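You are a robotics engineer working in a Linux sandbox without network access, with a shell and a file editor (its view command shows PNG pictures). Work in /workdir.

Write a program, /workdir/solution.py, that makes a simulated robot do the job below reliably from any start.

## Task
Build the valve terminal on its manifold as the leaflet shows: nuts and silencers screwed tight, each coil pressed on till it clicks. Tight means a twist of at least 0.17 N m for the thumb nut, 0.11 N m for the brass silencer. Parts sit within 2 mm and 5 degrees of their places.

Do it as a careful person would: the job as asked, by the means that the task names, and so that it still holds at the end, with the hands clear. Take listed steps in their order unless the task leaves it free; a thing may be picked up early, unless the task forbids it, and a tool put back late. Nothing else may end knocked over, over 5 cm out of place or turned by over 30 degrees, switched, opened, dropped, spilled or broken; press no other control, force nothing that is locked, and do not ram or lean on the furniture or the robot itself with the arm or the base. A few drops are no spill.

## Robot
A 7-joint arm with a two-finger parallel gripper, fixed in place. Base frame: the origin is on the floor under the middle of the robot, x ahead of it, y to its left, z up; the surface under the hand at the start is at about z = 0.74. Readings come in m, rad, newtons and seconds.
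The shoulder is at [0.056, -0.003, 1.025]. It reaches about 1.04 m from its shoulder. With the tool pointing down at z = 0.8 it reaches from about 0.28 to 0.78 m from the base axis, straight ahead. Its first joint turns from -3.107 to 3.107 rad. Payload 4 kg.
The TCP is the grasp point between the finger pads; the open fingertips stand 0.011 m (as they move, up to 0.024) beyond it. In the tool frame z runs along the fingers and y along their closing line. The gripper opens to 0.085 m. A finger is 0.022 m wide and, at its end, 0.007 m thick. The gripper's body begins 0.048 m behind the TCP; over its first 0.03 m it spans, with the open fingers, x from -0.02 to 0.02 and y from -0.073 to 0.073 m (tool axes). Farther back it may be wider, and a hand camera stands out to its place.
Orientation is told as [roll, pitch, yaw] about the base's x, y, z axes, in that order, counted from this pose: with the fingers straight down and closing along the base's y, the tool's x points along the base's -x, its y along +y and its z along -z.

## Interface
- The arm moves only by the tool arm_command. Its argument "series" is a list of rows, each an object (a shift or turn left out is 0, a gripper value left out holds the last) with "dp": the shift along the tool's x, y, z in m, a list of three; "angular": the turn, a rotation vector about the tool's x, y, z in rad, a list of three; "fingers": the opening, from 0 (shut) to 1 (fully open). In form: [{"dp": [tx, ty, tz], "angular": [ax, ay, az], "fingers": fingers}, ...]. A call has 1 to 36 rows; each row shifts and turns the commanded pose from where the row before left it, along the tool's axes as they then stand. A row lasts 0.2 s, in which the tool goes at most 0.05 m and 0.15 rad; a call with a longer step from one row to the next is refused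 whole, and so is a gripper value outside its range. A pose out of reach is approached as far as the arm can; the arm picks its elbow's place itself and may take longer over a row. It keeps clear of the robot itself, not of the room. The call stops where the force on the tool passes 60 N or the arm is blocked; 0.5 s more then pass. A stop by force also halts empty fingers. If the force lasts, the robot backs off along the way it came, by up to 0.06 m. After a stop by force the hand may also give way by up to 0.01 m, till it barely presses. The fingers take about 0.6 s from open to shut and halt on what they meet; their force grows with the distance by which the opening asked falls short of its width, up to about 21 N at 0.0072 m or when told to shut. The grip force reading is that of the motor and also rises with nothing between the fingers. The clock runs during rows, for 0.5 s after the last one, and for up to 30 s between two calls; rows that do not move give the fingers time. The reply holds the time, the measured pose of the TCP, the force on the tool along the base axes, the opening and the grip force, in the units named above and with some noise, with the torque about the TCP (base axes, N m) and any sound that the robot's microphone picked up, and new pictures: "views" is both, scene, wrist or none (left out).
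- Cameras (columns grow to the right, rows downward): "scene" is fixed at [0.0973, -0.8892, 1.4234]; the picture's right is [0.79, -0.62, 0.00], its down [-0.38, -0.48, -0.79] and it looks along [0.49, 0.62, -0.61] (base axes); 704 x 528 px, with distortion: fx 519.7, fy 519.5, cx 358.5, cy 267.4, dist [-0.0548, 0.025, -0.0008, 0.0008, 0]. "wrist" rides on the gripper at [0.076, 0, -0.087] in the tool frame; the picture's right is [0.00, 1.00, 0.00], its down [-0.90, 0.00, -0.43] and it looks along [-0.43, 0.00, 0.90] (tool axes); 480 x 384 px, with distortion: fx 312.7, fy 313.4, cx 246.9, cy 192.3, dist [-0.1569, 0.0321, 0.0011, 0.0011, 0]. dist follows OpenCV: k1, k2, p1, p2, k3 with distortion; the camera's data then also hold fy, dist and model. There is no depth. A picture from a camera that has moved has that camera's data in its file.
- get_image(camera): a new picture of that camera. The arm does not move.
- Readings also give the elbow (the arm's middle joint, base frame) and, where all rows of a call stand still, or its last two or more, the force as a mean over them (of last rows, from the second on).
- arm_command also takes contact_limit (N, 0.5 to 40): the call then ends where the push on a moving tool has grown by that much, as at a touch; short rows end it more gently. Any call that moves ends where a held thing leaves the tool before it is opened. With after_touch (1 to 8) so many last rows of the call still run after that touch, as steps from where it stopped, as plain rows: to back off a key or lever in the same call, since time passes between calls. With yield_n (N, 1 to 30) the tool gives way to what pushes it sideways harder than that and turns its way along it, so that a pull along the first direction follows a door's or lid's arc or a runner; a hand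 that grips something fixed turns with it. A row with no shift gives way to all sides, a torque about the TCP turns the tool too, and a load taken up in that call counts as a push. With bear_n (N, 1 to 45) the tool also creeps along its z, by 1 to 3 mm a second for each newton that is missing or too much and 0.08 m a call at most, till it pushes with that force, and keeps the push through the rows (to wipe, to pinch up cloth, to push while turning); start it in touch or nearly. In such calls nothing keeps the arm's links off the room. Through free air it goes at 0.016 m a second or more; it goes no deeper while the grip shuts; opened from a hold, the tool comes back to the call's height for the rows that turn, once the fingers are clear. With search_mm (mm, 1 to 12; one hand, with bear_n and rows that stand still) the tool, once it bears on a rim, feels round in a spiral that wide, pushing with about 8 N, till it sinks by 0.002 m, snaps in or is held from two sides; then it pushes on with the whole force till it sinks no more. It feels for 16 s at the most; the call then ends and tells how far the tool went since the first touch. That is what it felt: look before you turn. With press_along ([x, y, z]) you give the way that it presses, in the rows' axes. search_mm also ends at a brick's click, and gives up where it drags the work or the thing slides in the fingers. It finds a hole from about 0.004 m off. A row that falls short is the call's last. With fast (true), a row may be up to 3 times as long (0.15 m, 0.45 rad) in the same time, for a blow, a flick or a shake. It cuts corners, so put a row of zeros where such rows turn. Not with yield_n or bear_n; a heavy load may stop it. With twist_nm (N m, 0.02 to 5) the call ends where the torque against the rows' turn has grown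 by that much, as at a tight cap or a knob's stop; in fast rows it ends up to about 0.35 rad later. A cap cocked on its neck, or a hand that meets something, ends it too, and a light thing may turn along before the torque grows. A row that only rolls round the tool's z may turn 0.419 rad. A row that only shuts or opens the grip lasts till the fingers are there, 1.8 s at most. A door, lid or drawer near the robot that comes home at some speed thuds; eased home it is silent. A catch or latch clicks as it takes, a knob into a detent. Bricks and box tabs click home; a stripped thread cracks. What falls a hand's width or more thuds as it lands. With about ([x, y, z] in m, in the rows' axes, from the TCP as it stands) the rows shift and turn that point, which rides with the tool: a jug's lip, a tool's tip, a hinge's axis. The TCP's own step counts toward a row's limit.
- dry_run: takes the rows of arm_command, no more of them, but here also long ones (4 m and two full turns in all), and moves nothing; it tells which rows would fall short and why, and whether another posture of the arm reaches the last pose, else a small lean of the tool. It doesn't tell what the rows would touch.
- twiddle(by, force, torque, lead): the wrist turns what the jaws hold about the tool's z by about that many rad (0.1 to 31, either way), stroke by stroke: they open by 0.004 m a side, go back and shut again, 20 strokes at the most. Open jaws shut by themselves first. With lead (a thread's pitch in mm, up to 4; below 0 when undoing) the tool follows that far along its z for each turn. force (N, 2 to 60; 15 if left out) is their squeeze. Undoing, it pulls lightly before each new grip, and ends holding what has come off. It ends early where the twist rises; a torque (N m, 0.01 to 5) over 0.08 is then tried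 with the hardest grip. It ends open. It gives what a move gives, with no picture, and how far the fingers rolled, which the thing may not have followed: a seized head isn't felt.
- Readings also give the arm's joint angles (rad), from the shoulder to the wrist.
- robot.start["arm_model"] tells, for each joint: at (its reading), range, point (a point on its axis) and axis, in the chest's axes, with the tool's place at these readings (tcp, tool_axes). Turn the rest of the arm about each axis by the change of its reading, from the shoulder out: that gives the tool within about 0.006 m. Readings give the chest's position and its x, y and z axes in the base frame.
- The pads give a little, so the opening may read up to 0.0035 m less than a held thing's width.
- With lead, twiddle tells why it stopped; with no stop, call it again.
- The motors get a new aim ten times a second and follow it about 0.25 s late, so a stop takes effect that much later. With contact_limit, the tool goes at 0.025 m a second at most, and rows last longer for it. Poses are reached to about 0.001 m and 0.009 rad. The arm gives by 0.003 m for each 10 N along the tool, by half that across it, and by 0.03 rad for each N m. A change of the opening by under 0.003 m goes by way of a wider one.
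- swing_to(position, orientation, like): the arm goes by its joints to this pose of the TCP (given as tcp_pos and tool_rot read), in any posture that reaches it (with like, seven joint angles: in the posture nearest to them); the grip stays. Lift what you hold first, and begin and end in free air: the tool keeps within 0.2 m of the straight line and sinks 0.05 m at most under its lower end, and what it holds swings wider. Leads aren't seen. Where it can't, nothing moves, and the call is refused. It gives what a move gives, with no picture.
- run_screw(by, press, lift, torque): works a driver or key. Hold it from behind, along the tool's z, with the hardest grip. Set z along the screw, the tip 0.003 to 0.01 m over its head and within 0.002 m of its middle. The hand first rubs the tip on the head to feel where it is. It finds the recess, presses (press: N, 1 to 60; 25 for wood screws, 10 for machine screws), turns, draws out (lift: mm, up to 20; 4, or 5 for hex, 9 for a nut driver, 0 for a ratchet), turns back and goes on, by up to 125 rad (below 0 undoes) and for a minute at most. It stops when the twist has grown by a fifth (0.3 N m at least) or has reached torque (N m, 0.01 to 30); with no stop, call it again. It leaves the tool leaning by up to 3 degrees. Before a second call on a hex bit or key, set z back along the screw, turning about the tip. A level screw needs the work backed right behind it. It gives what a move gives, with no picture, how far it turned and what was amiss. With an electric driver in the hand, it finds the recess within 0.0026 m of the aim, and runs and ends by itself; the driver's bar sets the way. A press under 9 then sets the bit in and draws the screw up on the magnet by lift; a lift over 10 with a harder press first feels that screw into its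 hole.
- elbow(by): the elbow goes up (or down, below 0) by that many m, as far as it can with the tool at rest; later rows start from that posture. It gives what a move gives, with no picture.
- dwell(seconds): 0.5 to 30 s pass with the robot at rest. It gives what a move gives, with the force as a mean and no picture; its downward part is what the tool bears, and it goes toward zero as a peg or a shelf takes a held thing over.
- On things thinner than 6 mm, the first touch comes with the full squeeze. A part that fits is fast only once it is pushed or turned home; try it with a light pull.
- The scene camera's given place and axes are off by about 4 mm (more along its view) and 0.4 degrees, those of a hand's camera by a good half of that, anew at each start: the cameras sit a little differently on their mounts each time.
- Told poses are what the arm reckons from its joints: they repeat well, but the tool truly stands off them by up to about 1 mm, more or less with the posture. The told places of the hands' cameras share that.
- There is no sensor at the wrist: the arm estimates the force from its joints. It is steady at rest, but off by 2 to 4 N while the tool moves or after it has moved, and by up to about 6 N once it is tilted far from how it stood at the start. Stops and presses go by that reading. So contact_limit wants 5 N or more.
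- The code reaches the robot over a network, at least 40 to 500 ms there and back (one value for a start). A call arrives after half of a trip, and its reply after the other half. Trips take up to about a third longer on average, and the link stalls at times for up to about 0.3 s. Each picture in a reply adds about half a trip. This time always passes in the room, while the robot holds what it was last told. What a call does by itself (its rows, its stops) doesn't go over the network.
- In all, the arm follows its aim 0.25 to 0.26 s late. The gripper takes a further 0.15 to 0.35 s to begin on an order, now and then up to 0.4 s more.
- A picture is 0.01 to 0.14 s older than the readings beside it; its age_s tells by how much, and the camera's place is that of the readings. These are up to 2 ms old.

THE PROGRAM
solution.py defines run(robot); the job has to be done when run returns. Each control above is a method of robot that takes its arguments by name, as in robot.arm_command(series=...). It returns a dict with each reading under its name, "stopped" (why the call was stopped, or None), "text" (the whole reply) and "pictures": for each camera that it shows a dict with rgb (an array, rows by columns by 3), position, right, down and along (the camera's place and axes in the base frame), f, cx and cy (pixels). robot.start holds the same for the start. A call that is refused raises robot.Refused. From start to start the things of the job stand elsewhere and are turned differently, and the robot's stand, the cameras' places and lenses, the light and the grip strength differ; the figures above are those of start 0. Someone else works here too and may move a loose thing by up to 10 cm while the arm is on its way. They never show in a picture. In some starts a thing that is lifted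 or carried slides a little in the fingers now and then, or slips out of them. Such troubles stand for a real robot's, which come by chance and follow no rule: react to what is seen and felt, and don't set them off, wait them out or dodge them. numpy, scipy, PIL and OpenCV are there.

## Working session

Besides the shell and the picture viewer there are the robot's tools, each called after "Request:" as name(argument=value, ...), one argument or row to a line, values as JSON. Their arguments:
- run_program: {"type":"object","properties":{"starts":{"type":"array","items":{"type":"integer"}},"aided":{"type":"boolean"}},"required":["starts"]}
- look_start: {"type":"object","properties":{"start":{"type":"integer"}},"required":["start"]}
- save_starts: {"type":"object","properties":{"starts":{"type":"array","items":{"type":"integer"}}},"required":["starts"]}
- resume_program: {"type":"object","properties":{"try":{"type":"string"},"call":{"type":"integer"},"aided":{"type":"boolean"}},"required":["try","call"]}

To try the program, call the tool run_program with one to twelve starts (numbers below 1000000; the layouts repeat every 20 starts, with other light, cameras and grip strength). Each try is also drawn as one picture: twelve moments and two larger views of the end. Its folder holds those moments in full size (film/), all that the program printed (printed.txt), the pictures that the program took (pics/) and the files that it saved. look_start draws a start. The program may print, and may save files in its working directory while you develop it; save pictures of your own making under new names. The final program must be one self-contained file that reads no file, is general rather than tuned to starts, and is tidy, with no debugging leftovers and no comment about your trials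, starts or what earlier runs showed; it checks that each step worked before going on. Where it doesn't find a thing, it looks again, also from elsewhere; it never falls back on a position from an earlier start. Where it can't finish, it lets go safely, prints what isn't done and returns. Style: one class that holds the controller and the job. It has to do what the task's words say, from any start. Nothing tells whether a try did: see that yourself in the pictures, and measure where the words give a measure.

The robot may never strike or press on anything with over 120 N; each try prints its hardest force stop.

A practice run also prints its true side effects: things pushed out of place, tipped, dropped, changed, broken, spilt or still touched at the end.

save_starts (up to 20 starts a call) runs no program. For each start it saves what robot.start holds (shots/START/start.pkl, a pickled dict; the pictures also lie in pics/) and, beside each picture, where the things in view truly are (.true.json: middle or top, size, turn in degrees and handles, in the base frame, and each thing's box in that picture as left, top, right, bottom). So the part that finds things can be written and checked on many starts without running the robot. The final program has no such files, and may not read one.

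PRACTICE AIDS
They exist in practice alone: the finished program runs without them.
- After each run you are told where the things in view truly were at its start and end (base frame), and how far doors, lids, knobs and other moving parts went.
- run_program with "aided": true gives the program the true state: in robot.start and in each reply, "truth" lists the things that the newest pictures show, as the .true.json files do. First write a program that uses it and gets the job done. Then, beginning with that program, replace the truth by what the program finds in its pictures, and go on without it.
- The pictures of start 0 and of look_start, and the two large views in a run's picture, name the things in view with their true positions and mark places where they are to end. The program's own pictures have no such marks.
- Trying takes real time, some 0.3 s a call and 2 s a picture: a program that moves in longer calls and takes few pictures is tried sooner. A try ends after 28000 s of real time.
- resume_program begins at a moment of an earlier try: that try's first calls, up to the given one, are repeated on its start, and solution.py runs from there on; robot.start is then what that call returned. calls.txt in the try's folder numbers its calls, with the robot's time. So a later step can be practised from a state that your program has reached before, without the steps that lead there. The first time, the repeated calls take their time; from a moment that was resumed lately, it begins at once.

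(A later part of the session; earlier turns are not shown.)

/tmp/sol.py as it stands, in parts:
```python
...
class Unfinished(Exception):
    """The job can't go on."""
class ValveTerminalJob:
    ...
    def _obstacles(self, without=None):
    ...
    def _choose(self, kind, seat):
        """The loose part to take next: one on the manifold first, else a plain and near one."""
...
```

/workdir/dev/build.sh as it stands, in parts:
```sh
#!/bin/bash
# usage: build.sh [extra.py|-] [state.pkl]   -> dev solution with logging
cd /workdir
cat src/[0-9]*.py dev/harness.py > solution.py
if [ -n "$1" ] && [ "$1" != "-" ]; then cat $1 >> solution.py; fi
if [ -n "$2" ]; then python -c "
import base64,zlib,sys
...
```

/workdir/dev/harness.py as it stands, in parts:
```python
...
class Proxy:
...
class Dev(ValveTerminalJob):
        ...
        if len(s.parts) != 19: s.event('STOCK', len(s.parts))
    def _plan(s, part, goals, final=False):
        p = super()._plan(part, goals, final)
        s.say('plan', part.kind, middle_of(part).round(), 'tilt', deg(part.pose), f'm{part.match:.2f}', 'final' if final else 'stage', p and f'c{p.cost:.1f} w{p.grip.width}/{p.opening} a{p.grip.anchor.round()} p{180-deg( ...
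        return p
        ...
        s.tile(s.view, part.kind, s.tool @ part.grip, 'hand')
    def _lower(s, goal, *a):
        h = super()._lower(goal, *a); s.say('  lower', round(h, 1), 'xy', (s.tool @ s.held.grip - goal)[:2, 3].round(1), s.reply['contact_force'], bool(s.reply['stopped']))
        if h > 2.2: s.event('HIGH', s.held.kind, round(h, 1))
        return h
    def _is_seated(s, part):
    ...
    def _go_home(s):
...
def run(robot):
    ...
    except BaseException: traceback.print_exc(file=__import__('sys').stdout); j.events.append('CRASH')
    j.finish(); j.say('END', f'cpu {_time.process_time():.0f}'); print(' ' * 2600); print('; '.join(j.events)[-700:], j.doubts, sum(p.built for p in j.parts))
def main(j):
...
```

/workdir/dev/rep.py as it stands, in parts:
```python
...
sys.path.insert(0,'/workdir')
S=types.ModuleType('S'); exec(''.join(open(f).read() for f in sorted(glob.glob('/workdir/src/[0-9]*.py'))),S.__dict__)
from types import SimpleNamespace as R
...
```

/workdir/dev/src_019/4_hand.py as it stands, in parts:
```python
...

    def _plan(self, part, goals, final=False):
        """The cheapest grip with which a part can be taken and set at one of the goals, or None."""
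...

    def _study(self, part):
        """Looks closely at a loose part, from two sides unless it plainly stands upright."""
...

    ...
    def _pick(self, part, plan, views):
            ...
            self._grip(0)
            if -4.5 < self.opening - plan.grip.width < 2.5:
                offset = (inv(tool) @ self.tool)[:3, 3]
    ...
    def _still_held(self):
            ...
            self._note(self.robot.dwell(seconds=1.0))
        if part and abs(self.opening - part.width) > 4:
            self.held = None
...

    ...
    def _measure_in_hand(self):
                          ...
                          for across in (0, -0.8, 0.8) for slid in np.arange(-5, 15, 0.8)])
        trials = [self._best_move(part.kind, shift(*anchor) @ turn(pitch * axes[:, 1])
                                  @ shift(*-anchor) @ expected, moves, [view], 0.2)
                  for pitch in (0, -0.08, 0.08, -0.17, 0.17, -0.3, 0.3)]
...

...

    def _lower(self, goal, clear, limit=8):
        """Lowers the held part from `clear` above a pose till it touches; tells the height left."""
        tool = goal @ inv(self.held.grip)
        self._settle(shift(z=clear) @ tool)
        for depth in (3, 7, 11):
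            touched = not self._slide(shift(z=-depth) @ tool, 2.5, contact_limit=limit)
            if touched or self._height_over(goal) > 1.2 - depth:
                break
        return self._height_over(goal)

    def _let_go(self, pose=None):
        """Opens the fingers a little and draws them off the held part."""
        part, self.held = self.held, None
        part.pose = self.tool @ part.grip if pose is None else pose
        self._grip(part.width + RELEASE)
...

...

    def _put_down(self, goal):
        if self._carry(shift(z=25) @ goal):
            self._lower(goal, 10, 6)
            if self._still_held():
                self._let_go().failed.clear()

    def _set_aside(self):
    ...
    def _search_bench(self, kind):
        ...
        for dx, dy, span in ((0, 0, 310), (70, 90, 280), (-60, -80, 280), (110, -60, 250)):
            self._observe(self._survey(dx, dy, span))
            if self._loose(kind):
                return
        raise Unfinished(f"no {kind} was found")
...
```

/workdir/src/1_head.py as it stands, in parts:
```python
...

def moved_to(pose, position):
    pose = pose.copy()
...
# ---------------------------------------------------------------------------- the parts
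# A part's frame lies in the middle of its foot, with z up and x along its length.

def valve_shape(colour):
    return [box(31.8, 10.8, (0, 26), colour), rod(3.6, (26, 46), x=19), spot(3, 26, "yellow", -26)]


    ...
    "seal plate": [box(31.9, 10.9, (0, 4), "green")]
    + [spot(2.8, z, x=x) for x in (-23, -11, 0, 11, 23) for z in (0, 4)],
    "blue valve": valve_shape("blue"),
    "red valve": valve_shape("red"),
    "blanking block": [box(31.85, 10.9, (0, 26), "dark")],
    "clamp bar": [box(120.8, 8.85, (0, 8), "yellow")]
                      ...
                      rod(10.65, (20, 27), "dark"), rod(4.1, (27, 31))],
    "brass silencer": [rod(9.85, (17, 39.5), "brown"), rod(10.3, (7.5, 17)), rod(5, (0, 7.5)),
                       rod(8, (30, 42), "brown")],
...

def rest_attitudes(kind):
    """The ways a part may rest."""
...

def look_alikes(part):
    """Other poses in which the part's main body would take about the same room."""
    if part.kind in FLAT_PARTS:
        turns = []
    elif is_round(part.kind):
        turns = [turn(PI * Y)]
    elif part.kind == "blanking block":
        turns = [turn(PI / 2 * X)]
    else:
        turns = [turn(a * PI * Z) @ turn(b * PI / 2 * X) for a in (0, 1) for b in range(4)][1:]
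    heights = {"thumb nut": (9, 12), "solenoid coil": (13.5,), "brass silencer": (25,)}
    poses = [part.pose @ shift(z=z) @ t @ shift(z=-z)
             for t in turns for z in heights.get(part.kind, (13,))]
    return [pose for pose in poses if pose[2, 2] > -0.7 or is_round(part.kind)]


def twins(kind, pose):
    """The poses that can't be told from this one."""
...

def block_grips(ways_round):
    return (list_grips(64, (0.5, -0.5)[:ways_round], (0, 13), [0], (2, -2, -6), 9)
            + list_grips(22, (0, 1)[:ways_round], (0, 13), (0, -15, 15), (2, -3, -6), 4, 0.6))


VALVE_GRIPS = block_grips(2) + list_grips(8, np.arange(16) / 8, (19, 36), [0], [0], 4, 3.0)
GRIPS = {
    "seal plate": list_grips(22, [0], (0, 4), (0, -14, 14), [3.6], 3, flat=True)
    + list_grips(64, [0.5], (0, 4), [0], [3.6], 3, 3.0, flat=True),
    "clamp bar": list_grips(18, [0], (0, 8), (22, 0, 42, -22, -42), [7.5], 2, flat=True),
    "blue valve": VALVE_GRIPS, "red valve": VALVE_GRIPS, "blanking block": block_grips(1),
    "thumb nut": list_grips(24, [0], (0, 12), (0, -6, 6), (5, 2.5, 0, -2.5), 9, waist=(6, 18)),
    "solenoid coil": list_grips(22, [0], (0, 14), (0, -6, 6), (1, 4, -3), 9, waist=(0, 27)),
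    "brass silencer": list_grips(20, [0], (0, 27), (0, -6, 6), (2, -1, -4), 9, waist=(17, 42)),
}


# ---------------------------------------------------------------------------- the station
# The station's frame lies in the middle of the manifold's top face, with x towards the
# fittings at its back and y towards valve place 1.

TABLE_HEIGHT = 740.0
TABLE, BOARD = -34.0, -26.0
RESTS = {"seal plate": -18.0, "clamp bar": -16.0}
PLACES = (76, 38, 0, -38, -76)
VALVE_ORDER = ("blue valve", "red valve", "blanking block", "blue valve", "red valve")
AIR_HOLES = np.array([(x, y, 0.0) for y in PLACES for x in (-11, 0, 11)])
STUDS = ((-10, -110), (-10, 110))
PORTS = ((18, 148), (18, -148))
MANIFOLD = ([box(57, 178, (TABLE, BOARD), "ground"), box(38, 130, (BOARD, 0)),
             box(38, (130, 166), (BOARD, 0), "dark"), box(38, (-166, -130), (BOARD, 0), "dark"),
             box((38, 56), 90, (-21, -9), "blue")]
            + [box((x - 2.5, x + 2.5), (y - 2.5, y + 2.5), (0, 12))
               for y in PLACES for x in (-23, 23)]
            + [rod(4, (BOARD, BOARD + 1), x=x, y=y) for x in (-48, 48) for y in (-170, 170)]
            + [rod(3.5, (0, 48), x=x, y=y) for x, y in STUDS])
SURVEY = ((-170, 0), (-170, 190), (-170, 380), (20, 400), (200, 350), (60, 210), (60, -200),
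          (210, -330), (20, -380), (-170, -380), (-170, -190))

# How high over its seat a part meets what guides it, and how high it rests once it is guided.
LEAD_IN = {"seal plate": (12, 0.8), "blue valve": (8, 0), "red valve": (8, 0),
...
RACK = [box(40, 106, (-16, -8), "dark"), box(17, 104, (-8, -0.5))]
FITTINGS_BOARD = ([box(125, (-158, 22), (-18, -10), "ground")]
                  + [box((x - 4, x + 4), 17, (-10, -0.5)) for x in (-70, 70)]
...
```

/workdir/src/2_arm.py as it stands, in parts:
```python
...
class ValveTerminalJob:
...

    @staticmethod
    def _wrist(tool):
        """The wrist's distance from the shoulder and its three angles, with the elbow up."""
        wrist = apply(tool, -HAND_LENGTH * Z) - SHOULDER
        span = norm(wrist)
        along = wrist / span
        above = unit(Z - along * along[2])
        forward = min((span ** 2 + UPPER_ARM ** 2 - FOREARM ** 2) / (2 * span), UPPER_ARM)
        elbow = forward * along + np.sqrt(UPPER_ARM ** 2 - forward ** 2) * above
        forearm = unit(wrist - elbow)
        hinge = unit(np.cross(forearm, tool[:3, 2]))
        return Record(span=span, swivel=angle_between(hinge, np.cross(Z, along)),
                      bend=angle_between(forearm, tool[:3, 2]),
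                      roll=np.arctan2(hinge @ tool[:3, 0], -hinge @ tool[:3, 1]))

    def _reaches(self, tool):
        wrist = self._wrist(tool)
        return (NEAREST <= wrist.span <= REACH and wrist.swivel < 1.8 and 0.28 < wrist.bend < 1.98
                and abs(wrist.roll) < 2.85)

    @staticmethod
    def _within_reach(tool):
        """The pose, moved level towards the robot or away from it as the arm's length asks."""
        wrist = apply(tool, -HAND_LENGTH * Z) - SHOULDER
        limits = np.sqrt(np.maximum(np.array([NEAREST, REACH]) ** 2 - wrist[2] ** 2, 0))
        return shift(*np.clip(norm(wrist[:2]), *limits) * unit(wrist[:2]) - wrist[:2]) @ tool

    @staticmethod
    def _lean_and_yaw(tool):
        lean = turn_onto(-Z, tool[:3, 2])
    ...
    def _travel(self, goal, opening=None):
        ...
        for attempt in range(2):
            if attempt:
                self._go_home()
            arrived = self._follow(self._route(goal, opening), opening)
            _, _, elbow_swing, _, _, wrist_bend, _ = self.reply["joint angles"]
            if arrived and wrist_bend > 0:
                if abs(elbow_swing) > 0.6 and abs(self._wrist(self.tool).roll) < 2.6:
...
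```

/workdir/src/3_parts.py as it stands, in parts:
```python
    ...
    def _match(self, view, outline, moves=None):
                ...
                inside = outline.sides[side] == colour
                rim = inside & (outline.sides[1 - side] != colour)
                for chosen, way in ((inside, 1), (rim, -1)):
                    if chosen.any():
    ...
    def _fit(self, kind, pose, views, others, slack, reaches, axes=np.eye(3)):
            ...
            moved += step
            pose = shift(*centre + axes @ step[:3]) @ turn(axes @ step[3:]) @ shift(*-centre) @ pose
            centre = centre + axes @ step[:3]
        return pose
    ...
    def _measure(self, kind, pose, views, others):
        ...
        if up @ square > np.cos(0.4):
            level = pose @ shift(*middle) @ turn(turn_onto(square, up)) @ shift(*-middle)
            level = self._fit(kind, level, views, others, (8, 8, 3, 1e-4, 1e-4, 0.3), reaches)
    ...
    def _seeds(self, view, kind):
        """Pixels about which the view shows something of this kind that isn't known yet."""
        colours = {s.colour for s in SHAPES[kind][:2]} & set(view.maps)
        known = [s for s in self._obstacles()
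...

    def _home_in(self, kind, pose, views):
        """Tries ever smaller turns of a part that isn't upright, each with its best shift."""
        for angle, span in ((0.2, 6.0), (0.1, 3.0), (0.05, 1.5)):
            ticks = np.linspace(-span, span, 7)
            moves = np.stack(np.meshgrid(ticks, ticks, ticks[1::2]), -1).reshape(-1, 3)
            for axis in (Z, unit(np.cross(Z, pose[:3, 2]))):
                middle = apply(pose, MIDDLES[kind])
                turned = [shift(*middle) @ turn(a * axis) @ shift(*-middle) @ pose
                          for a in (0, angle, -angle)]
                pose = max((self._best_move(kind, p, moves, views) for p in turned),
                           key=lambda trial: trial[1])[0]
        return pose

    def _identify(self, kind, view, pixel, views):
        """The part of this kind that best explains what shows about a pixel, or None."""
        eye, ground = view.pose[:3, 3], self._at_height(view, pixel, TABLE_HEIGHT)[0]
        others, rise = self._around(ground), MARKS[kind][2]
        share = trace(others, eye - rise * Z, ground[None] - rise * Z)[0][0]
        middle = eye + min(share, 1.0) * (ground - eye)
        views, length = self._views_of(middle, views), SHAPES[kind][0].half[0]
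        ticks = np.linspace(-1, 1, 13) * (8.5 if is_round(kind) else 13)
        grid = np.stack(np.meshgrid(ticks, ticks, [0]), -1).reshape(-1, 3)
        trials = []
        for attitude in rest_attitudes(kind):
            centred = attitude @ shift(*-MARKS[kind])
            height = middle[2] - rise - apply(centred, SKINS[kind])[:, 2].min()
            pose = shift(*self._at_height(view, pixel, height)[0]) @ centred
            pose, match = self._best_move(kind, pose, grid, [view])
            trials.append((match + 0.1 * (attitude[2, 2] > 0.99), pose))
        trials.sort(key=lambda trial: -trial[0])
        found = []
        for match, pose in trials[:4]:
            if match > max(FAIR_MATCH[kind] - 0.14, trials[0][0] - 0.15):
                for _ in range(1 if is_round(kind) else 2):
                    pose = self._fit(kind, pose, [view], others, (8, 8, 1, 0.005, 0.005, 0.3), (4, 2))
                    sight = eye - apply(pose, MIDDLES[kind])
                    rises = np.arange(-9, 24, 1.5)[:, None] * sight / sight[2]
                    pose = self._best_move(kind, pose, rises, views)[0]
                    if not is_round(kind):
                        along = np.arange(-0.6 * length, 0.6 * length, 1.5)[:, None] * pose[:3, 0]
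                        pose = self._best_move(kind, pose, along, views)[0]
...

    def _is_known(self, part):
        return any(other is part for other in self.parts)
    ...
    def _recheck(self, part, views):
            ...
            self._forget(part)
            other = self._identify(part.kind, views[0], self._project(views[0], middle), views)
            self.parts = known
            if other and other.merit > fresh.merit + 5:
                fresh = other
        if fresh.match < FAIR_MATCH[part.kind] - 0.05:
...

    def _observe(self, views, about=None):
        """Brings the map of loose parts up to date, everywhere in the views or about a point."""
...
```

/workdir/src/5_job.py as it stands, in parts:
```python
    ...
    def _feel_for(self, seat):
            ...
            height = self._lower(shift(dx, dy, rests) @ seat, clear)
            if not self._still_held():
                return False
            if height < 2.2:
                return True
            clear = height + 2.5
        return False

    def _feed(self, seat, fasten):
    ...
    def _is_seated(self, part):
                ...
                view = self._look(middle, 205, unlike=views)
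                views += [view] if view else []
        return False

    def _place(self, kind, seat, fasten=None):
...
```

View /tmp/m.png

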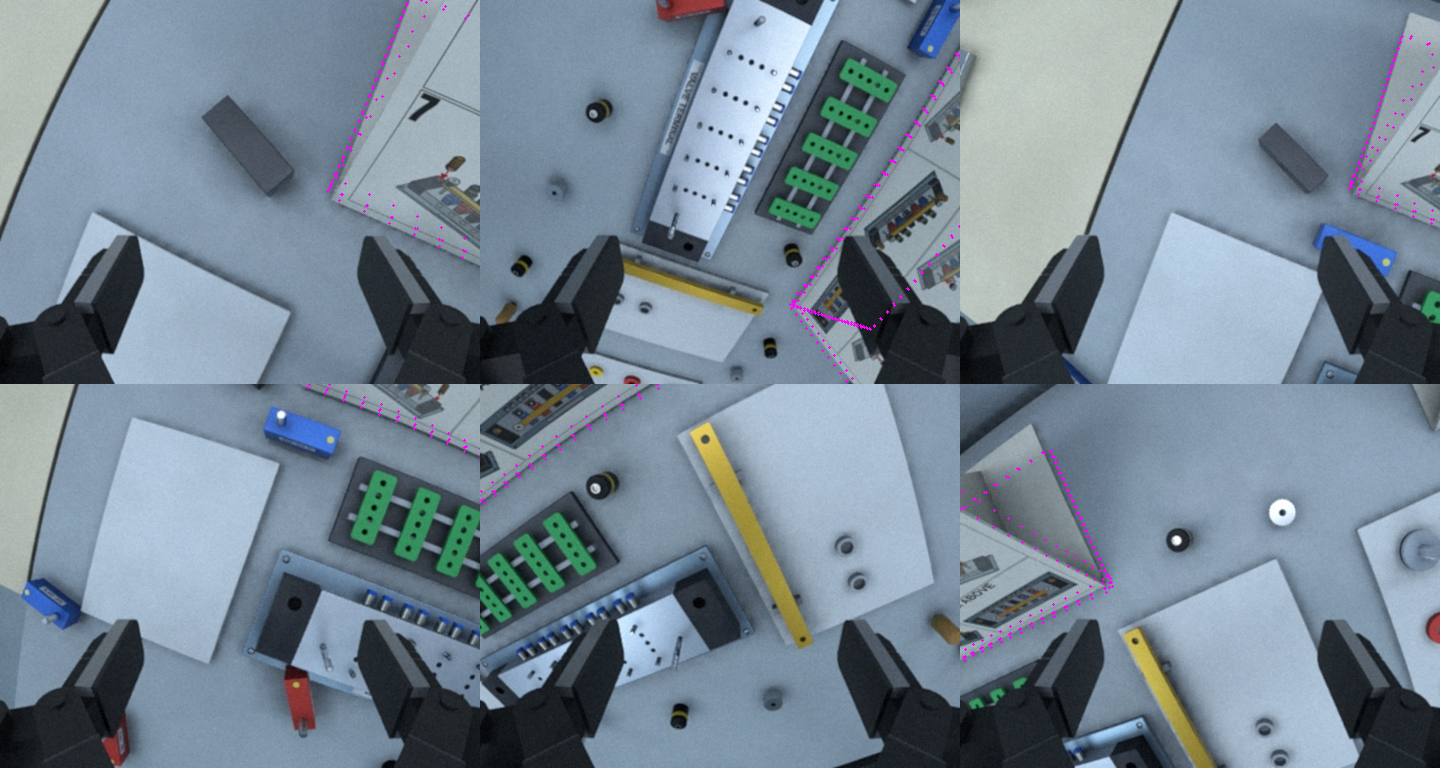

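```bash
cd /workdir && cp -r src dev/src_020 && cat > dev/sub.py <<'E'
def sub(path, old, new):
    s=open(path).read(); assert s.count(old)==1, (path, old, s.count(old)); open(path,'w').write(s.replace(old,new))
def between(path, a, b, new):
    s=open(path).read(); assert s.count(a)==1,(a,s.count(a)); i=s.index(a); k=s.index(b,i+1); open(path,'w').write(s[:i]+new+s[k:])
H,A,P,D,J=['/workdir/src/'+n for n in ('1_head.py','2_arm.py','3_parts.py','4_hand.py','5_job.py')]
E
cd dev && python - <<'E'
from sub import *
sub(H,'''def moved_to(pose''','''def turn_about(point, rotation_vector):
    return shift(*point) @ turn(rotation_vector) @ shift(*-point)


def moved_to(pose''')
sub(H,'''def valve_shape(colour):
    return [box(31.8, 10.8, (0, 26), colour), rod(3.6, (26, 46), x=19), spot(3, 26, "yellow", -26)]
''','''def block_shape(colour):
    return [box(31.8, 10.85, (0, 26), colour)] + [spot(2.75, 0, "hole", x) for x in HOLE_ROW]


def valve_shape(colour):
    return block_shape(colour) + [rod(3.6, (26, 46), x=19), spot(3, 26, "yellow", -26)]
''')
sub(H,'''# A part's frame lies in the middle of its foot, with z up and x along its length.
''','''# A part's frame lies in the middle of its foot, with z up and x along its length.

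HOLE_ROW = (-23, -11, 0, 11, 23)

''')
sub(H,'''for x in (-23, -11, 0, 11, 23) for z in (0, 4)],''','''for x in HOLE_ROW for z in (0, 4)],''')
sub(H,'''[box(31.85, 10.9, (0, 26), "dark")],''','''block_shape("dark"),''')
between(H,'def rest_attitudes(kind):','def look_alikes','''def spun(attitude, count, span=2 * PI):
    """An attitude, turned about the vertical in even steps."""
    return [turn(k * span / count * Z) @ attitude for k in range(count)]


def rest_attitudes(kind):
    """The ways in which a part is mostly found."""
    if is_round(kind):
        return [np.eye(4), DOWN] + spun(turn(PI / 2 * Y), 16) + spun(turn(PI / 4 * Y), 10)
    if "valve" in kind:
        return spun(np.eye(4), 24)
    return spun(np.eye(4), 48 if kind == "clamp bar" else 12, PI)


def fallen_attitudes(kind):
    """The further ways in which a part may lie or lean after a fall."""
    if is_round(kind):
        tilts = ((1, 0, 6), (3, 0, 14), (5, 0, 14), (6, 0, 10), (7, 0, 6))
    elif kind == "clamp bar":
        tilts = ((0.4, 0, 96), (0, 2, 96))
    else:
        tilts = [(pitch, roll, 8 if pitch == 4 else 18) for pitch in range(5)
                 for roll in ((-1, 0, 1, 2), (0, 1, 2), (0, 2))[(pitch == 0) + 2 * (pitch == 4)]]
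    return [attitude for pitch, roll, count in tilts
            for attitude in spun(turn(pitch * PI / 8 * Y) @ turn(roll * PI / 4 * X), count)]


''')
between(H,'def look_alikes(part):','def twins','''def look_alikes(part):
    """Other poses in which the part's main body would take about the same room."""
    if part.kind in FLAT_PARTS:
        turns = []
    elif is_round(part.kind):
        turns = [DOWN]
    else:
        turns = [turn(a * PI * Z) @ turn(b * PI / 2 * X)
                 for a in range(1 + ("valve" in part.kind)) for b in range(4)][1:]
    heights = {"thumb nut": (9, 12), "solenoid coil": (13.5,), "brass silencer": (25,)}
    return [part.pose @ shift(z=z) @ t @ shift(z=-z)
            for t in turns for z in heights.get(part.kind, (13,))]


''')
between(H,'def block_grips','# ---------------------------------------------------------------------------- the station','''def block_grips(ways_round):
    return (list_grips(64, (0.5, -0.5)[:ways_round], (0, 13), [0], (2, -2, -6), 9)
            + list_grips(22, (0, 1)[:ways_round], (0, 13), (0, -15, 15), (2, -3, -6), 8, 0.6))


def rescue_grips(kind, height, asides, depths):
    """Grips from foot to top, only good for getting a part that lies out of a tight place."""
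    frame = shift(z=height / 2) @ turn(PI / 2 * X)
    spins, steepest = ([0], 0) if is_round(kind) else ((0, 1), 12)
    grips = list_grips(height, spins, (0, 0), asides, depths, steepest)
    grips = [Record(pose=frame @ grip.pose, width=height, anchor=apply(frame, grip.anchor),
                    cost=5 + grip.cost % 0.52, final=False) for grip in grips]
    return [grip for grip in grips
            if distance(SHAPES[kind], apply(grip.pose, finger_points(height + 4, 4))).min() > 1]


VALVE_GRIPS = (block_grips(2) + list_grips(8, np.arange(16) / 8, (19, 36), [0], [0], 4, 3.0)
               + rescue_grips("red valve", 26, (-8, 8), [2]))
GRIPS = {
    "seal plate": list_grips(22, [0], (0, 4), (0, -14, 14), [3.6], 3, flat=True)
    + list_grips(64, [0.5], (0, 4), [0], [3.6], 3, 3.0, flat=True)
    + rescue_grips("seal plate", 4, [0], [-2]),
    "clamp bar": list_grips(18, [0], (0, 8), (22, 0, 42, -22, -42), [7.5], 2, flat=True)
    + rescue_grips("clamp bar", 8, [0], [-1]),
    "blue valve": VALVE_GRIPS, "red valve": VALVE_GRIPS,
    "blanking block": block_grips(1) + rescue_grips("blanking block", 26, (0, -15, 15), [2]),
    "thumb nut": list_grips(24, [0], (0, 12), (0, -6, 6), (5, 2.5, 0, -2.5), 9, waist=(6, 18))
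    + rescue_grips("thumb nut", 18, (0, -4, 4), (6, 2)),
    "solenoid coil": list_grips(22, [0], (0, 14), (0, -6, 6), (1, 4, -3), 9, waist=(0, 27))
    + rescue_grips("solenoid coil", 31, (0, -4, 4), (6, 2)),
    "brass silencer": list_grips(20, [0], (0, 27), (0, -6, 6), (2, -1, -4), 9, waist=(17, 42))
    + rescue_grips("brass silencer", 42, (0, -4, 4), (6, 2)),
}

# Ways to come onto a part: how much wider than it the fingers stand, by what angle they stand
# askew, so that they turn it as they shut, and what that costs.
APPROACHES = ((18, 0, 0.0), (12, 0, 0.3), (7, 0, 0.9), (21, 0.25, 2.0), (21, -0.25, 2.0),
              (40, 0.5, 3.5), (40, -0.5, 3.5))


''')
sub(H,'''MANIFOLD = ([box(57, 178, (TABLE, BOARD), "ground")''','''MANIFOLD = ([box(57, 178, (TABLE - 20, BOARD), "ground")''')
sub(H,'''box(125, (-158, 22), (-18, -10), "ground")''','''box(125, (-158, 22), (-38, -10), "ground")''')

sub(A,'''            if attempt:
                self._go_home()
''','''            if attempt:
                if self.held and not self._still_held():
                    return False
                self._go_home()
''')

sub(P,'''                rim = inside & (outline.sides[1 - side] != colour)
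''','''                rim = inside & ~np.isin(outline.sides[1 - side], (colour, "hole"))
''')
sub(P,'''colours = {s.colour for s in SHAPES[kind][:2]} & set(view.maps)''','''colours = {s.colour for s in SHAPES[kind][:2]} & {"dark", *HUES}''')
between(P,'    def _home_in(','    def _is_known','''    def _home_in(self, kind, pose, views):
        """Tries ever smaller turns of a part that isn't upright, each with its best shift."""
        for angle, span in ((0.2, 6.0), (0.1, 3.0), (0.05, 1.5)):
            ticks = np.linspace(-span, span, 7)
            moves = np.stack(np.meshgrid(ticks, ticks, ticks[1::2]), -1).reshape(-1, 3)
            for axis in range(2 if is_round(kind) else 3):
                turned = [turn_about(apply(pose, MIDDLES[kind]), a * pose[:3, axis]) @ pose
                          for a in (0, angle, -angle)]
                pose = max((self._best_move(kind, p, moves, views) for p in turned),
                           key=lambda trial: trial[1])[0]
        return pose

    def _identify(self, kind, view, pixel, views, fallen=False):
        """The part of this kind that best explains what shows about a pixel, or None."""
        eye, ground = view.pose[:3, 3], self._at_height(view, pixel, TABLE_HEIGHT)[0]
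        others, rise = self._around(ground), MARKS[kind][2]
        share = trace(others, eye - rise * Z, ground[None] - rise * Z)[0][0]
        middle = eye + min(share, 1.0) * (ground - eye)
        views, length = self._views_of(middle, views), SHAPES[kind][0].half[0]
        ticks = np.linspace(-1, 1, 13) * (8.5 if is_round(kind) else 13)
        grid = np.stack(np.meshgrid(ticks, ticks, [0]), -1).reshape(-1, 3)
        trials = []
        for attitude in rest_attitudes(kind) + (fallen_attitudes(kind) if fallen else []):
            centred = attitude @ shift(*-MARKS[kind])
            height = middle[2] - rise - apply(centred, SKINS[kind])[:, 2].min()
            pose = shift(*self._at_height(view, pixel, height)[0]) @ centred
            pose, match = self._best_move(kind, pose, grid, [view])
            trials.append((match + 0.1 * (attitude[2, 2] > 0.99), pose))
        trials.sort(key=lambda trial: -trial[0])
        heights = np.arange(-36, 37, 1.5) if fallen else np.arange(-9, 24, 1.5)
        found = []
        for match, pose in trials[:7 if fallen else 4]:
            if match > max(FAIR_MATCH[kind] - 0.14, trials[0][0] - 0.15):
                for _ in range(1 if is_round(kind) else 2):
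                    pose = self._fit(kind, pose, [view], others, (8, 8, 1, 0.005, 0.005, 0.3), (4, 2))
                    sight = eye - apply(pose, MIDDLES[kind])
                    pose = self._best_move(kind, pose, np.outer(heights, sight / sight[2]), views)[0]
                    if not is_round(kind):
                        along = np.arange(-0.6 * length, 0.6 * length, 1.5)[:, None] * pose[:3, 0]
                        pose = self._best_move(kind, pose, along, views)[0]
                if abs(pose[2, 2]) < 0.99 and (fallen or match > trials[0][0] - 0.08):
                    pose = self._home_in(kind, pose, views)
                found.append(self._measure(kind, pose, views, others))
        if found and max(part.match for part in found) > 0.4:
            best = max(found, key=lambda part: part.merit)
            found += [self._measure(kind, pose, views, others) for pose in look_alikes(best)]
        found = [part for part in found if self._rests(part, others)]
        return max(found, key=self._credit, default=None)

    @staticmethod
    def _credit(part):
        """The evidence for a pose, in which standing upright counts too."""
        return part.merit + 6 * part.shown * (part.pose[2, 2] > 0.99)

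    @staticmethod
    def _rests(part, others):
        """Whether a part is borne by something and sunk into nothing but a pin or post."""
        gaps = distance(others, apply(part.pose, SKINS[part.kind]))
        core = distance(others, middle_of(part)[None])[0]
        return part.shown > 0.5 and -5 < gaps.min() < 23 and core > (-4 if is_round(part.kind) else 1)

    def _discover(self, kind, views, fallen=False):
        """Adds the parts of a kind that the views show and that weren't known."""
        seeds = []
        for view in views:
            for heat, pixel in self._seeds(view, kind):
                point = self._at_height(view, pixel, TABLE_HEIGHT + 14)[0]
                span = norm(point - view.pose[:3, 3])
                if self._on_bench(point) and span < 420:
                    clear = self._in_frame(view, point, 35) * (pixel[1] < 230)
                    seeds.append(Record(view=view, pixel=pixel, point=point,
                                        rank=heat * (1 + clear) / span))
        seeds.sort(key=lambda seed: -seed.rank)
        while seeds and (self._missing(kind) or not fallen):
            group, best = [s for s in seeds if norm(s.point - seeds[0].point) < 16], None
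            for seed in group[:3]:
                part = self._identify(kind, seed.view, seed.pixel, views, fallen)
                if part and (not best or part.match > best.match):
                    best = part
                if best and best.match > GOOD_MATCH or not (fallen or best and best.match > 0.35):
                    break
            seeds = [s for s in seeds if norm(s.point - group[0].point) >= 16]
            if best and best.match > FAIR_MATCH[kind]:
                self.parts.append(best)
                solids = placed(best.pose, SHAPES[kind])
                seeds = [s for s in seeds if distance(solids, np.linspace(
                    s.point, 0.85 * s.point + 0.15 * s.view.pose[:3, 3], 15)).min() > 6]

''')
sub(P,'''            other = self._identify(part.kind, views[0], self._project(views[0], middle), views)
            self.parts = known
            if other and other.merit > fresh.merit + 5:
''','''            pixel = self._project(views[0], apply(part.pose, MARKS[part.kind]))
            other = self._identify(part.kind, views[0], pixel, views, fresh.pose[2, 2] < 0.9)
            self.parts = known
            if other and self._credit(other) > self._credit(fresh) + 5:
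''')
sub(P,'''    def _observe(self, views, about=None):''','''    def _observe(self, views, about=None):''')
sub(P,'''            pose = shift(*centre + axes @ step[:3]) @ turn(axes @ step[3:]) @ shift(*-centre) @ pose
''','''            pose = shift(*axes @ step[:3]) @ turn_about(centre, axes @ step[3:]) @ pose
''')
sub(P,'''level = pose @ shift(*middle) @ turn(turn_onto(square, up)) @ shift(*-middle)''','''level = pose @ turn_about(middle, turn_onto(square, up))''')

between(D,'    def _plan(self','    def _study','''    def _approach(self, part, start, grip, solids, budget):
        """The cheapest way within a budget to get a grip on a part that rests at `start`."""
        body, best = placed(start, SHAPES[part.kind]), None
        for (margin, skew, price), twin in product(APPROACHES, twins(part.kind, start)):
            if price >= budget:
                break
            twin = turn_about(apply(twin, grip.anchor), skew * Z) @ twin
            tool, opening = twin @ grip.pose, min(grip.width + margin, round(FULLY_OPEN))
            cost = price + self._crowding(tool, grip.width, opening, solids) + sum(
                2 * ramp(norm(tool[:3] - failed[:3], axis=0) @ (20, 20, 20, 1), 30, 0)
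                for failed in part.failed)
            if cost < budget and (not skew or (
                    distance(body, apply(tool, finger_points(opening, 4))).min() > 2.5
                    and distance(solids, apply(twin, SKINS[part.kind])).min() > -1)):
                budget, best = cost, Record(cost=cost, twin=inv(start) @ twin, opening=opening)
        return best

    def _plan(self, part, goals, final=False, start=None):
        """The cheapest grip with which a part can be taken and set at one of the goals, or None."""
        start = part.pose if start is None else start
        here, there = (self._around(pose[:3, 3], part, 280) for pose in (start, goals[0]))
        best, budget = None, np.inf
        for grip in sorted(GRIPS[part.kind], key=lambda grip: grip.cost):
            if grip.cost >= budget or final and not grip.final:
                continue
            arrivals = [self._crowding(goal @ grip.pose, grip.width, grip.width + RELEASE, there)
                        for goal in goals]
            cost = grip.cost + min(arrivals)
            approach = cost < budget and self._approach(part, start, grip, here, budget - cost)
            if approach:
                budget = cost + approach.cost
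                best = Record(cost=budget, grip=grip, twin=approach.twin, opening=approach.opening,
                              goal=goals[int(np.argmin(arrivals))])
        return best

''')
sub(D,'''            if -4.5 < self.opening - plan.grip.width < 2.5:''','''            if max(plan.grip.width - 4.5, 1.5) < self.opening < plan.grip.width + 2.5:''')
sub(D,'''        if part and abs(self.opening - part.width) > 4:''','''        if part and abs(self.opening - part.width) > min(4, part.width / 2):''')
sub(D,'''shift(*anchor) @ turn(pitch * axes[:, 1])
                                  @ shift(*-anchor) @ expected, moves, [view], 0.2)''','''turn_about(anchor, pitch * axes[:, 1]) @ expected,
                                  moves, [view], 0.2)''')
between(D,'    def _lower(','    def _let_go','''    def _lower(self, goal, clear, limit=8):
        """Lowers the held part from `clear` above a pose till it touches.

        Tells the height that is left, which is endless if the part has fallen.
        """
        tool = goal @ inv(self.held.grip)
        self._settle(shift(z=clear) @ tool)
        for depth in (3, 7, 11):
            if not (self._still_held() and self._slide(shift(z=-depth) @ tool, 2.5, contact_limit=limit)
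                    and self._height_over(goal) < 1.2 - depth):
                break
        return self._height_over(goal) if self._still_held() else np.inf

''')
between(D,'''    @staticmethod
    def _stands(''','    def _put_down','''    @staticmethod
    def _stands(kind, spot, attitude=np.eye(4), yaws=np.arange(12) * PI / 6):
        """Poses of a part that rests on a spot; the yaws count from facing the robot."""
        centred = moved_to(attitude, 0) @ shift(*-MIDDLES[kind])
        foot = spot - apply(centred, SKINS[kind])[:, 2].min() * Z
        return [shift(*foot) @ turn((np.arctan2(-spot[1], -spot[0]) + yaw) * Z) @ centred
                for yaw in yaws]

    def _plan_restand(self, part):
        """A plan that takes a part to a free spot, or None.

        There it stands upright, or lies so that it can be stood up next, or lies as it did.
        """
        kind, spots = part.kind, self._free_spots(part)
        for spot in spots:
            plan = self._plan(part, self._stands(kind, spot))
            if plan:
                return plan
        if kind not in FLAT_PARTS and part.pose[2, 2] < 0.7:
            on_side = turn(PI / 2 * Y) @ turn((not is_round(kind)) * PI / 2 * Z)
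            for spot in spots:
                for halfway in self._stands(kind, spot, on_side, (1.1, -1.1, 1.6, -1.6, 0.7, -0.7)):
                    plan = self._plan(part, [halfway, halfway @ turn(PI * Z)])
                    if plan and self._plan(part, self._stands(kind, spot), start=halfway):
                        return plan
        righting = 0.4 * (kind in FLAT_PARTS) * turn_onto(part.pose[:3, 2], Z)
        return self._plan(part, self._stands(kind, spots[0], turn(righting) @ part.pose))

''')
sub(D,'''            self._lower(goal, 10, 6)
            if self._still_held():
                self._let_go().failed.clear()
''','''            self._lower(goal, 10, 6)
            if self.held:
                self._let_go().failed.clear()
''')
sub(D,'''                views += [view] if view else []
                self._discover(kind, views)
''','''                views += [view] if view else []
                self._discover(kind, views, fallen=len(views) > 1)
''')
sub(D,'''            self._observe(self._survey(dx, dy, span))
            if self._loose(kind):
''','''            views = self._survey(dx, dy, span)
            self._observe(views)
            self._discover(kind, views, fallen=True)
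            if self._loose(kind):
''')
sub(J,'''            if not self._still_held():
                return False
            if height < 2.2:
                return True
            clear = height + 2.5
        return False
''','''            if height < 2.2 or not self.held:
                break
            clear = height + 2.5
        return height < 2.2
''')
sub('/workdir/dev/harness.py','''    def _plan(s, part, goals, final=False):
        p = super()._plan(part, goals, final)
''','''    def _plan(s, part, goals, final=False, start=None):
        p = super()._plan(part, goals, final, start)
        if not final and not p or start is not None: return p
''')
sub('/workdir/dev/harness.py','''        h = super()._lower(goal, *a); s.say(''','''        h = super()._lower(goal, *a)
        if not s.held: return h
        s.say(''')
E
cd /workdir; dev/build.sh; cd dev; export OMP_NUM_THREADS=1 OPENBLAS_NUM_THREADS=1; cat > t7.py <<'E'
import time; t=time.time()
from rep import *
print('import',time.time()-t,{k:len(g) for k,g in S.GRIPS.items()},{k:len(S.fallen_attitudes(k)) for k in S.GRIPS})
r=Run('020_start7'); j=r.map(197); j.tool=r.snaps[r.index(197)]['tool']
p=[p for p in j.parts if p.kind=='blanking block'][0]
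def show(pl): return pl and f'c{pl.cost:.1f} w{pl.grip.width}/{pl.opening} a{pl.grip.anchor.round()} p{180-deg(pl.grip.pose):.0f} twin {S.rotation_of(pl.twin)} goal t{deg(pl.goal)}'
t=time.time(); print(show(j._plan(p,S.twins(p.kind,j._seat(0,0,4)),True)),time.time()-t)
t=time.time(); print(show(j._plan_restand(p)),time.time()-t)
T=[]
for run,n0,n1,k in (('020_start19',650,665,'brass silencer'),('020_start15',292,298,'blanking block'),('020_start15',270,280,'blanking block'),('020_start14',356,392,'red valve')):
    r=Run(run); j=r.map(n0+3); j.parts=[p for p in j.parts if p.kind!=k or p.built or run=='020_start19']
    N=[s['n'] for s in r.snaps if n0<s['n']<n1]; V=[r.view(n) for n in N]; known=len(j.parts)
    t=time.time(); j._discover(k,V,True); print(run,N,[desc(p) for p in j.parts[known:]],time.time()-t)
    for p in j.parts[known:]:
        T+=[tile(j,v,k,p.pose) for v in j._views_of(S.middle_of(p),V)]
        j.tool=V[-1].tool; t=time.time(); print('   ',show(j._plan_restand(p)),time.time()-t)
sheet(T)
E
timeout 550 python t7.py
```

```text
import 1.5596282482147217 {'seal plate': 78, 'clamp bar': 63, 'blue valve': 618, 'red valve': 618, 'blanking block': 360, 'thumb nut': 155, 'solenoid coil': 151, 'brass silencer': 117} {'seal plate': 286, 'clamp bar': 192, 'blue valve': 286, 'red valve': 286, 'blanking block': 286, 'thumb nut': 50, 'solenoid coil': 50, 'brass silencer': 50}
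None 1.0024149417877197
c6.5 w64/85 a[ 0.  1. 14.] p45 twin [-0.  -0.   0.5] goal t0.0 4.561581611633301
020_start19 [653, 656, 660, 663] ['brass  [424.3 263.6 750.4] t90.0 m0.71 merit266 sh3.0'] 2.0707271099090576
    c3.0 w20/38 a[-6.  0. 25.] p30 twin [-0.    0.    0.01] goal t0.0 2.9185850620269775
020_start15 [296] ['blanki [368.3 330.  753.2] t180.0 m0.80 merit242 sh1.0'] 2.531503200531006
    c5.9 w64/82 a[-0. -4. 10.] p120 twin [ 0. -0. -0.] goal t90.0 9.388548135757446
020_start15 [273, 276, 279] ['blanki [551.8 432.6 759. ] t90.0 m0.78 merit617 sh3.0'] 3.497013568878174
    c1.7 w64/82 a[-0. -0. 14.] p30 twin [ 0.  0. -0.] goal t0.0 1.0919859409332275
020_start14 [359, 362, 365, 368, 371, 374, 377, 380, 383, 386, 389] ['red va [416.1 288.1 771.4] t91.0 m0.68 merit292 sh1.8'] 5.900012016296387
    c2.8 w22/40 a[-0.  0. 14.] p30 twin [-0.  0. -0.] goal t0.0 4.73956823348999
```

```bash
cd /workdir/dev && export OMP_NUM_THREADS=1 OPENBLAS_NUM_THREADS=1 && python - <<'E'
from sub import *
sub(D,'''            if price >= budget:
                break
''','''            if price >= budget or skew and grip.width > 30:
                break
''')
E
cat > t8.py <<'E'
from rep import *
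from multiprocessing import Pool
def show(pl): return pl and f'c{pl.cost:.1f} w{pl.grip.width}/{pl.opening} a{pl.grip.anchor.round()} p{180-deg(pl.grip.pose):.0f} twin {S.rotation_of(pl.twin)} goal t{deg(pl.goal)}'
r=Run('020_start7'); j=r.map(197); j.tool=r.snaps[r.index(197)]['tool']
p=[p for p in j.parts if p.kind=='blanking block'][0]
t=time.time(); print(show(j._plan_restand(p)),time.time()-t)
# where do parts stand in all layouts
rows=[]
for name in sorted(glob.glob('/workdir/runs/0[12][690]_start*/snaps.pkl')):
    try: r=Run(name.split('/')[-2])
    except Exception as e: continue
    if len(r.snaps)<20: continue
    j=r.map(r.snaps[15]['n'])
    for p in j.parts:
        c=S.middle_of(p); rows.append((np.hypot(*c[:2]),p.kind,name.split('/')[-2],S.apply(np.linalg.inv(j.station),c).round(),deg(p.pose)))
rows.sort(key=lambda r:-r[0])
for x in rows[:14]: print(x)
L=np.array([x[3] for x in rows]); print(L.min(0),L.max(0),min(x[0] for x in rows))
E
timeout 500 python t8.py
```

```text
c6.9 w22/43 a[20.  0. 21.] p30 twin [ 0.   -0.    2.89] goal t0.0 5.678836822509766
(np.float64(973.9206973735904), 'red valve', '020_start19', array([252., 277., -11.]), 0.0)
(np.float64(947.3418927116545), 'thumb nut', '016_start0', array([ 195., -382.,  -25.]), 0.0)
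(np.float64(941.5929966225996), 'blanking block', '020_start7', array([215., 272., -21.]), 0.0)
(np.float64(932.9095606165159), 'red valve', '020_start11', array([255., 242., -11.]), 0.0)
(np.float64(932.8974945786633), 'red valve', '020_start17', array([144., 403., -11.]), 0.0)
(np.float64(932.4515032330908), 'red valve', '019_start8', array([202., 328., -11.]), 0.0)
(np.float64(928.2009397635434), 'red valve', '020_start17', array([193., 334., -11.]), 0.0)
(np.float64(924.9517982984324), 'blanking block', '020_start14', array([158., 355., -15.]), 4.7)
(np.float64(911.8910894049044), 'solenoid coil', '020_start14', array([ 288., -321.,  -18.]), 0.0)
(np.float64(905.1081983343416), 'blue valve', '020_start15', array([236., 323., -11.]), 0.0)
(np.float64(905.0702038931946), 'blue valve', '016_start3', array([126., 380., -11.]), 0.0)
(np.float64(901.2458701651399), 'blanking block', '020_start13', array([215., 251., -21.]), 0.0)
(np.float64(900.3056125328021), 'thumb nut', '020_start14', array([ 285., -255.,  -25.]), 0.0)
(np.float64(894.9536752169987), 'blanking block', '016_start6', array([129., 362., -17.]), 8.3)
[-259. -461.  -25.] [291. 453.  -3.] 326.0554332164847
```

```bash
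cd /workdir/dev && export OMP_NUM_THREADS=1 OPENBLAS_NUM_THREADS=1 && cat > t9.py <<'E'
from rep import *
from multiprocessing import Pool
RUNS=['020_start7','020_start19','020_start14','020_start13','016_start0','020_start11','016_start9','020_start18']
def one(seed):
    g=np.random.default_rng(seed); name=RUNS[seed%len(RUNS)]; r=Run(name); j=r.j; j.parts=[]; j.tool=r.snaps[20]['tool']
    kind=['blanking block','red valve','thumb nut','solenoid coil','brass silencer'][seed//8%5]
    while True:
        loc=np.array([g.uniform(-260,295),g.uniform(150,455) if not S.is_round(kind) else g.uniform(-462,150),S.TABLE])
        c=S.apply(j.station,loc); rad=np.hypot(*c[:2])
        if not 850<rad<1000: continue
        lying=S.is_round(kind) and g.random()<.5
        pose=j._stands(kind,c,S.turn(np.pi/2*S.Y*lying),[g.uniform(0,6.3)])[0]
        solids=[s for s in j._obstacles() if s is not j.fixtures['table'][0]]
        if S.distance(solids,S.apply(pose,S.SKINS[kind])).min()>15 and not (abs(loc[1])<215 and loc[0]>200): break
    p=R(kind=kind,pose=pose,match=.8,built=False,tries=0,failed=[]); j.parts=[p]
    t=time.time(); pl=j._plan_restand(p); ax=pose[:3,2 if lying else 0]
    rel=np.degrees(S.wrap(2*(np.arctan2(ax[1],ax[0])-np.arctan2(c[1],c[0])))/2)
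    return f'{kind[:5]} {"lying" if lying else "up   "} r{rad:.0f} rel{rel:4.0f} loc {loc[:2].round()} '+(f'c{pl.cost:.1f} w{pl.grip.width}/{pl.opening} goal t{deg(pl.goal)}' if pl else 'NONE')+f' {time.time()-t:.0f}s'
if __name__=='__main__':
    with Pool(2) as P: L=P.map(one,range(120),1)
    print(sum('NONE' in l for l in L),len(L)); print('\n'.join(sorted(l for l in L if 'NONE' in l or 't90' in l)))
E
timeout 570 python t9.py
```

```text
1 120
brass lying r863 rel  56 loc [ 282. -448.] c5.1 w20/38 goal t90.0 11s
brass lying r927 rel -14 loc [ 270. -452.] c9.7 w20/38 goal t90.0 11s
solen lying r876 rel   9 loc [ 195. -306.] c4.8 w22/40 goal t90.0 12s
solen lying r887 rel  28 loc [ 230. -395.] c5.2 w22/40 goal t90.0 11s
solen lying r922 rel  64 loc [ 116. -438.] NONE 51s
solen lying r937 rel -12 loc [ 285. -437.] c5.8 w22/40 goal t90.0 11s
solen lying r952 rel -54 loc [ 278. -454.] c10.0 w22/40 goal t90.0 12s
thumb lying r859 rel  45 loc [ 288. -390.] c5.1 w24/42 goal t90.0 11s
thumb lying r862 rel  34 loc [ 278. -461.] c5.2 w24/42 goal t90.0 13s
thumb lying r884 rel  57 loc [  87. -412.] c8.5 w24/36 goal t90.0 13s
thumb lying r889 rel  19 loc [ 251. -382.] c5.2 w24/42 goal t90.0 12s
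thumb lying r890 rel -39 loc [ 256. -312.] c5.9 w24/42 goal t90.0 12s
thumb lying r915 rel  56 loc [ 288. -335.] c7.4 w24/42 goal t90.0 12s
thumb lying r953 rel  49 loc [ 191. -396.] c9.6 w24/64 goal t90.0 12s
thumb lying r974 rel  59 loc [ 216. -399.] c12.2 w24/64 goal t90.0 12s
```

```bash
cd /workdir && cat > dev/sab.py <<'E'


class Dropper(Proxy):
    drop = None
    def arm_command(s, **a):
        go = Proxy.__getattr__(s, 'arm_command'); rows = a['series']
        if s.drop is None or len(rows) < 3 or 'contact_limit' in a: return go(**a)
        rng, width = s.drop; s.drop = None
        k = int(rng.integers(max(len(rows) - 6, 0) if rng.random() < .5 else 0, len(rows) - 1))
        rows = [dict(r) for r in rows[:k + 3]]; rows[k]['fingers'] = min(1., (width + 12) / 85)
        go(series=rows); r = dict(go(series=[{'fingers': 0}])); r['stopped'] = 'dropped'
        return r
class Sab(Dev):
    drops = 0
    def _carry(s, goal):
        p = s.held
        if s.budget > 0 and s.rng.random() < .6:
            s.budget -= 1; s.robot.drop = s.rng, p.width; s.event('DROP', p.kind)
        ok = super()._carry(goal); s.robot.drop = None
        return ok
    def guarded(s, f, kind, *a):
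        s.budget = 1 + (kind in ('clamp bar', 'blanking block'))
        try: return f(*a)
        except Unfinished as e:
            s.event('FAIL', kind, e); s.fails.append(f'{s.robot.n} {e}')
            if s.held: s._set_aside()
            if 'found' in str(e): s.parts.append(Record(kind=kind, pose=shift(0, 3000, 0), built=True, match=0))
            else:
                bad = s._choose(kind, s.station); bad.built = True
    def _lay(s, kind, seat): s.guarded(super()._lay, kind, kind, seat)
    def _press_on(s, seat): s.guarded(super()._press_on, 'solenoid coil', seat)
    def _screw_on(s, kind, seat):
        def quick():
            s._let_go(s._place(kind, seat, s._start_thread)).built = True; s.check(kind)
        s.guarded(quick, kind)
    def _tighten(s, *a, **k): pass
    def _search_bench(s, kind):
        s.event('SEARCH', kind)
        views = s._survey(); s._observe(views); s._discover(kind, views, fallen=True)
        if not s._loose(kind): raise Unfinished(f"no {kind} was found")
def run(robot):
    np.set_printoptions(precision=2, suppress=True, linewidth=200)
    j = Sab(Dropper(robot)); j.rng = np.random.default_rng(int(np.asarray(robot.start['pictures']['scene']['rgb']).sum()) + SEED); j.fails = []
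    try: main(j)
    except BaseException: traceback.print_exc(file=__import__('sys').stdout); j.fails.append('CRASH')
    j.finish(); j.say('END', f'cpu {_time.process_time():.0f}'); print(' ' * 2600); print(j.fails, j.doubts, sum(e.count('DROP') for e in j.events), 'drops')
SEED = 1
E
sed -i "s/print(' ' \* 2600); /print('.\\\\n' * 40); /" dev/harness.py dev/sab.py; grep -n "END" dev/harness.py dev/sab.py | cut -c1-200; dev/build.sh dev/sab.py
```

```text
dev/harness.py:138:    j.finish(); j.say('END', f'cpu {_time.process_time():.0f}'); print('.\n' * 40); print('; '.join(j.events)[-700:], j.doubts, sum(p.built for p in j.parts))
dev/sab.py:46:    j.finish(); j.say('END', f'cpu {_time.process_time():.0f}'); print('.\n' * 40); print(j.fails, j.doubts, sum(e.count('DROP') for e in j.events), 'drops')
```

```bash
cd /workdir && sed -i "s/print('.\\\\n' \* 40); /print(' ' * 2600); /" dev/harness.py dev/sab.py; grep -c "2600" dev/harness.py dev/sab.py; dev/build.sh dev/sab.py
```

```text
dev/harness.py:1
dev/sab.py:1
```

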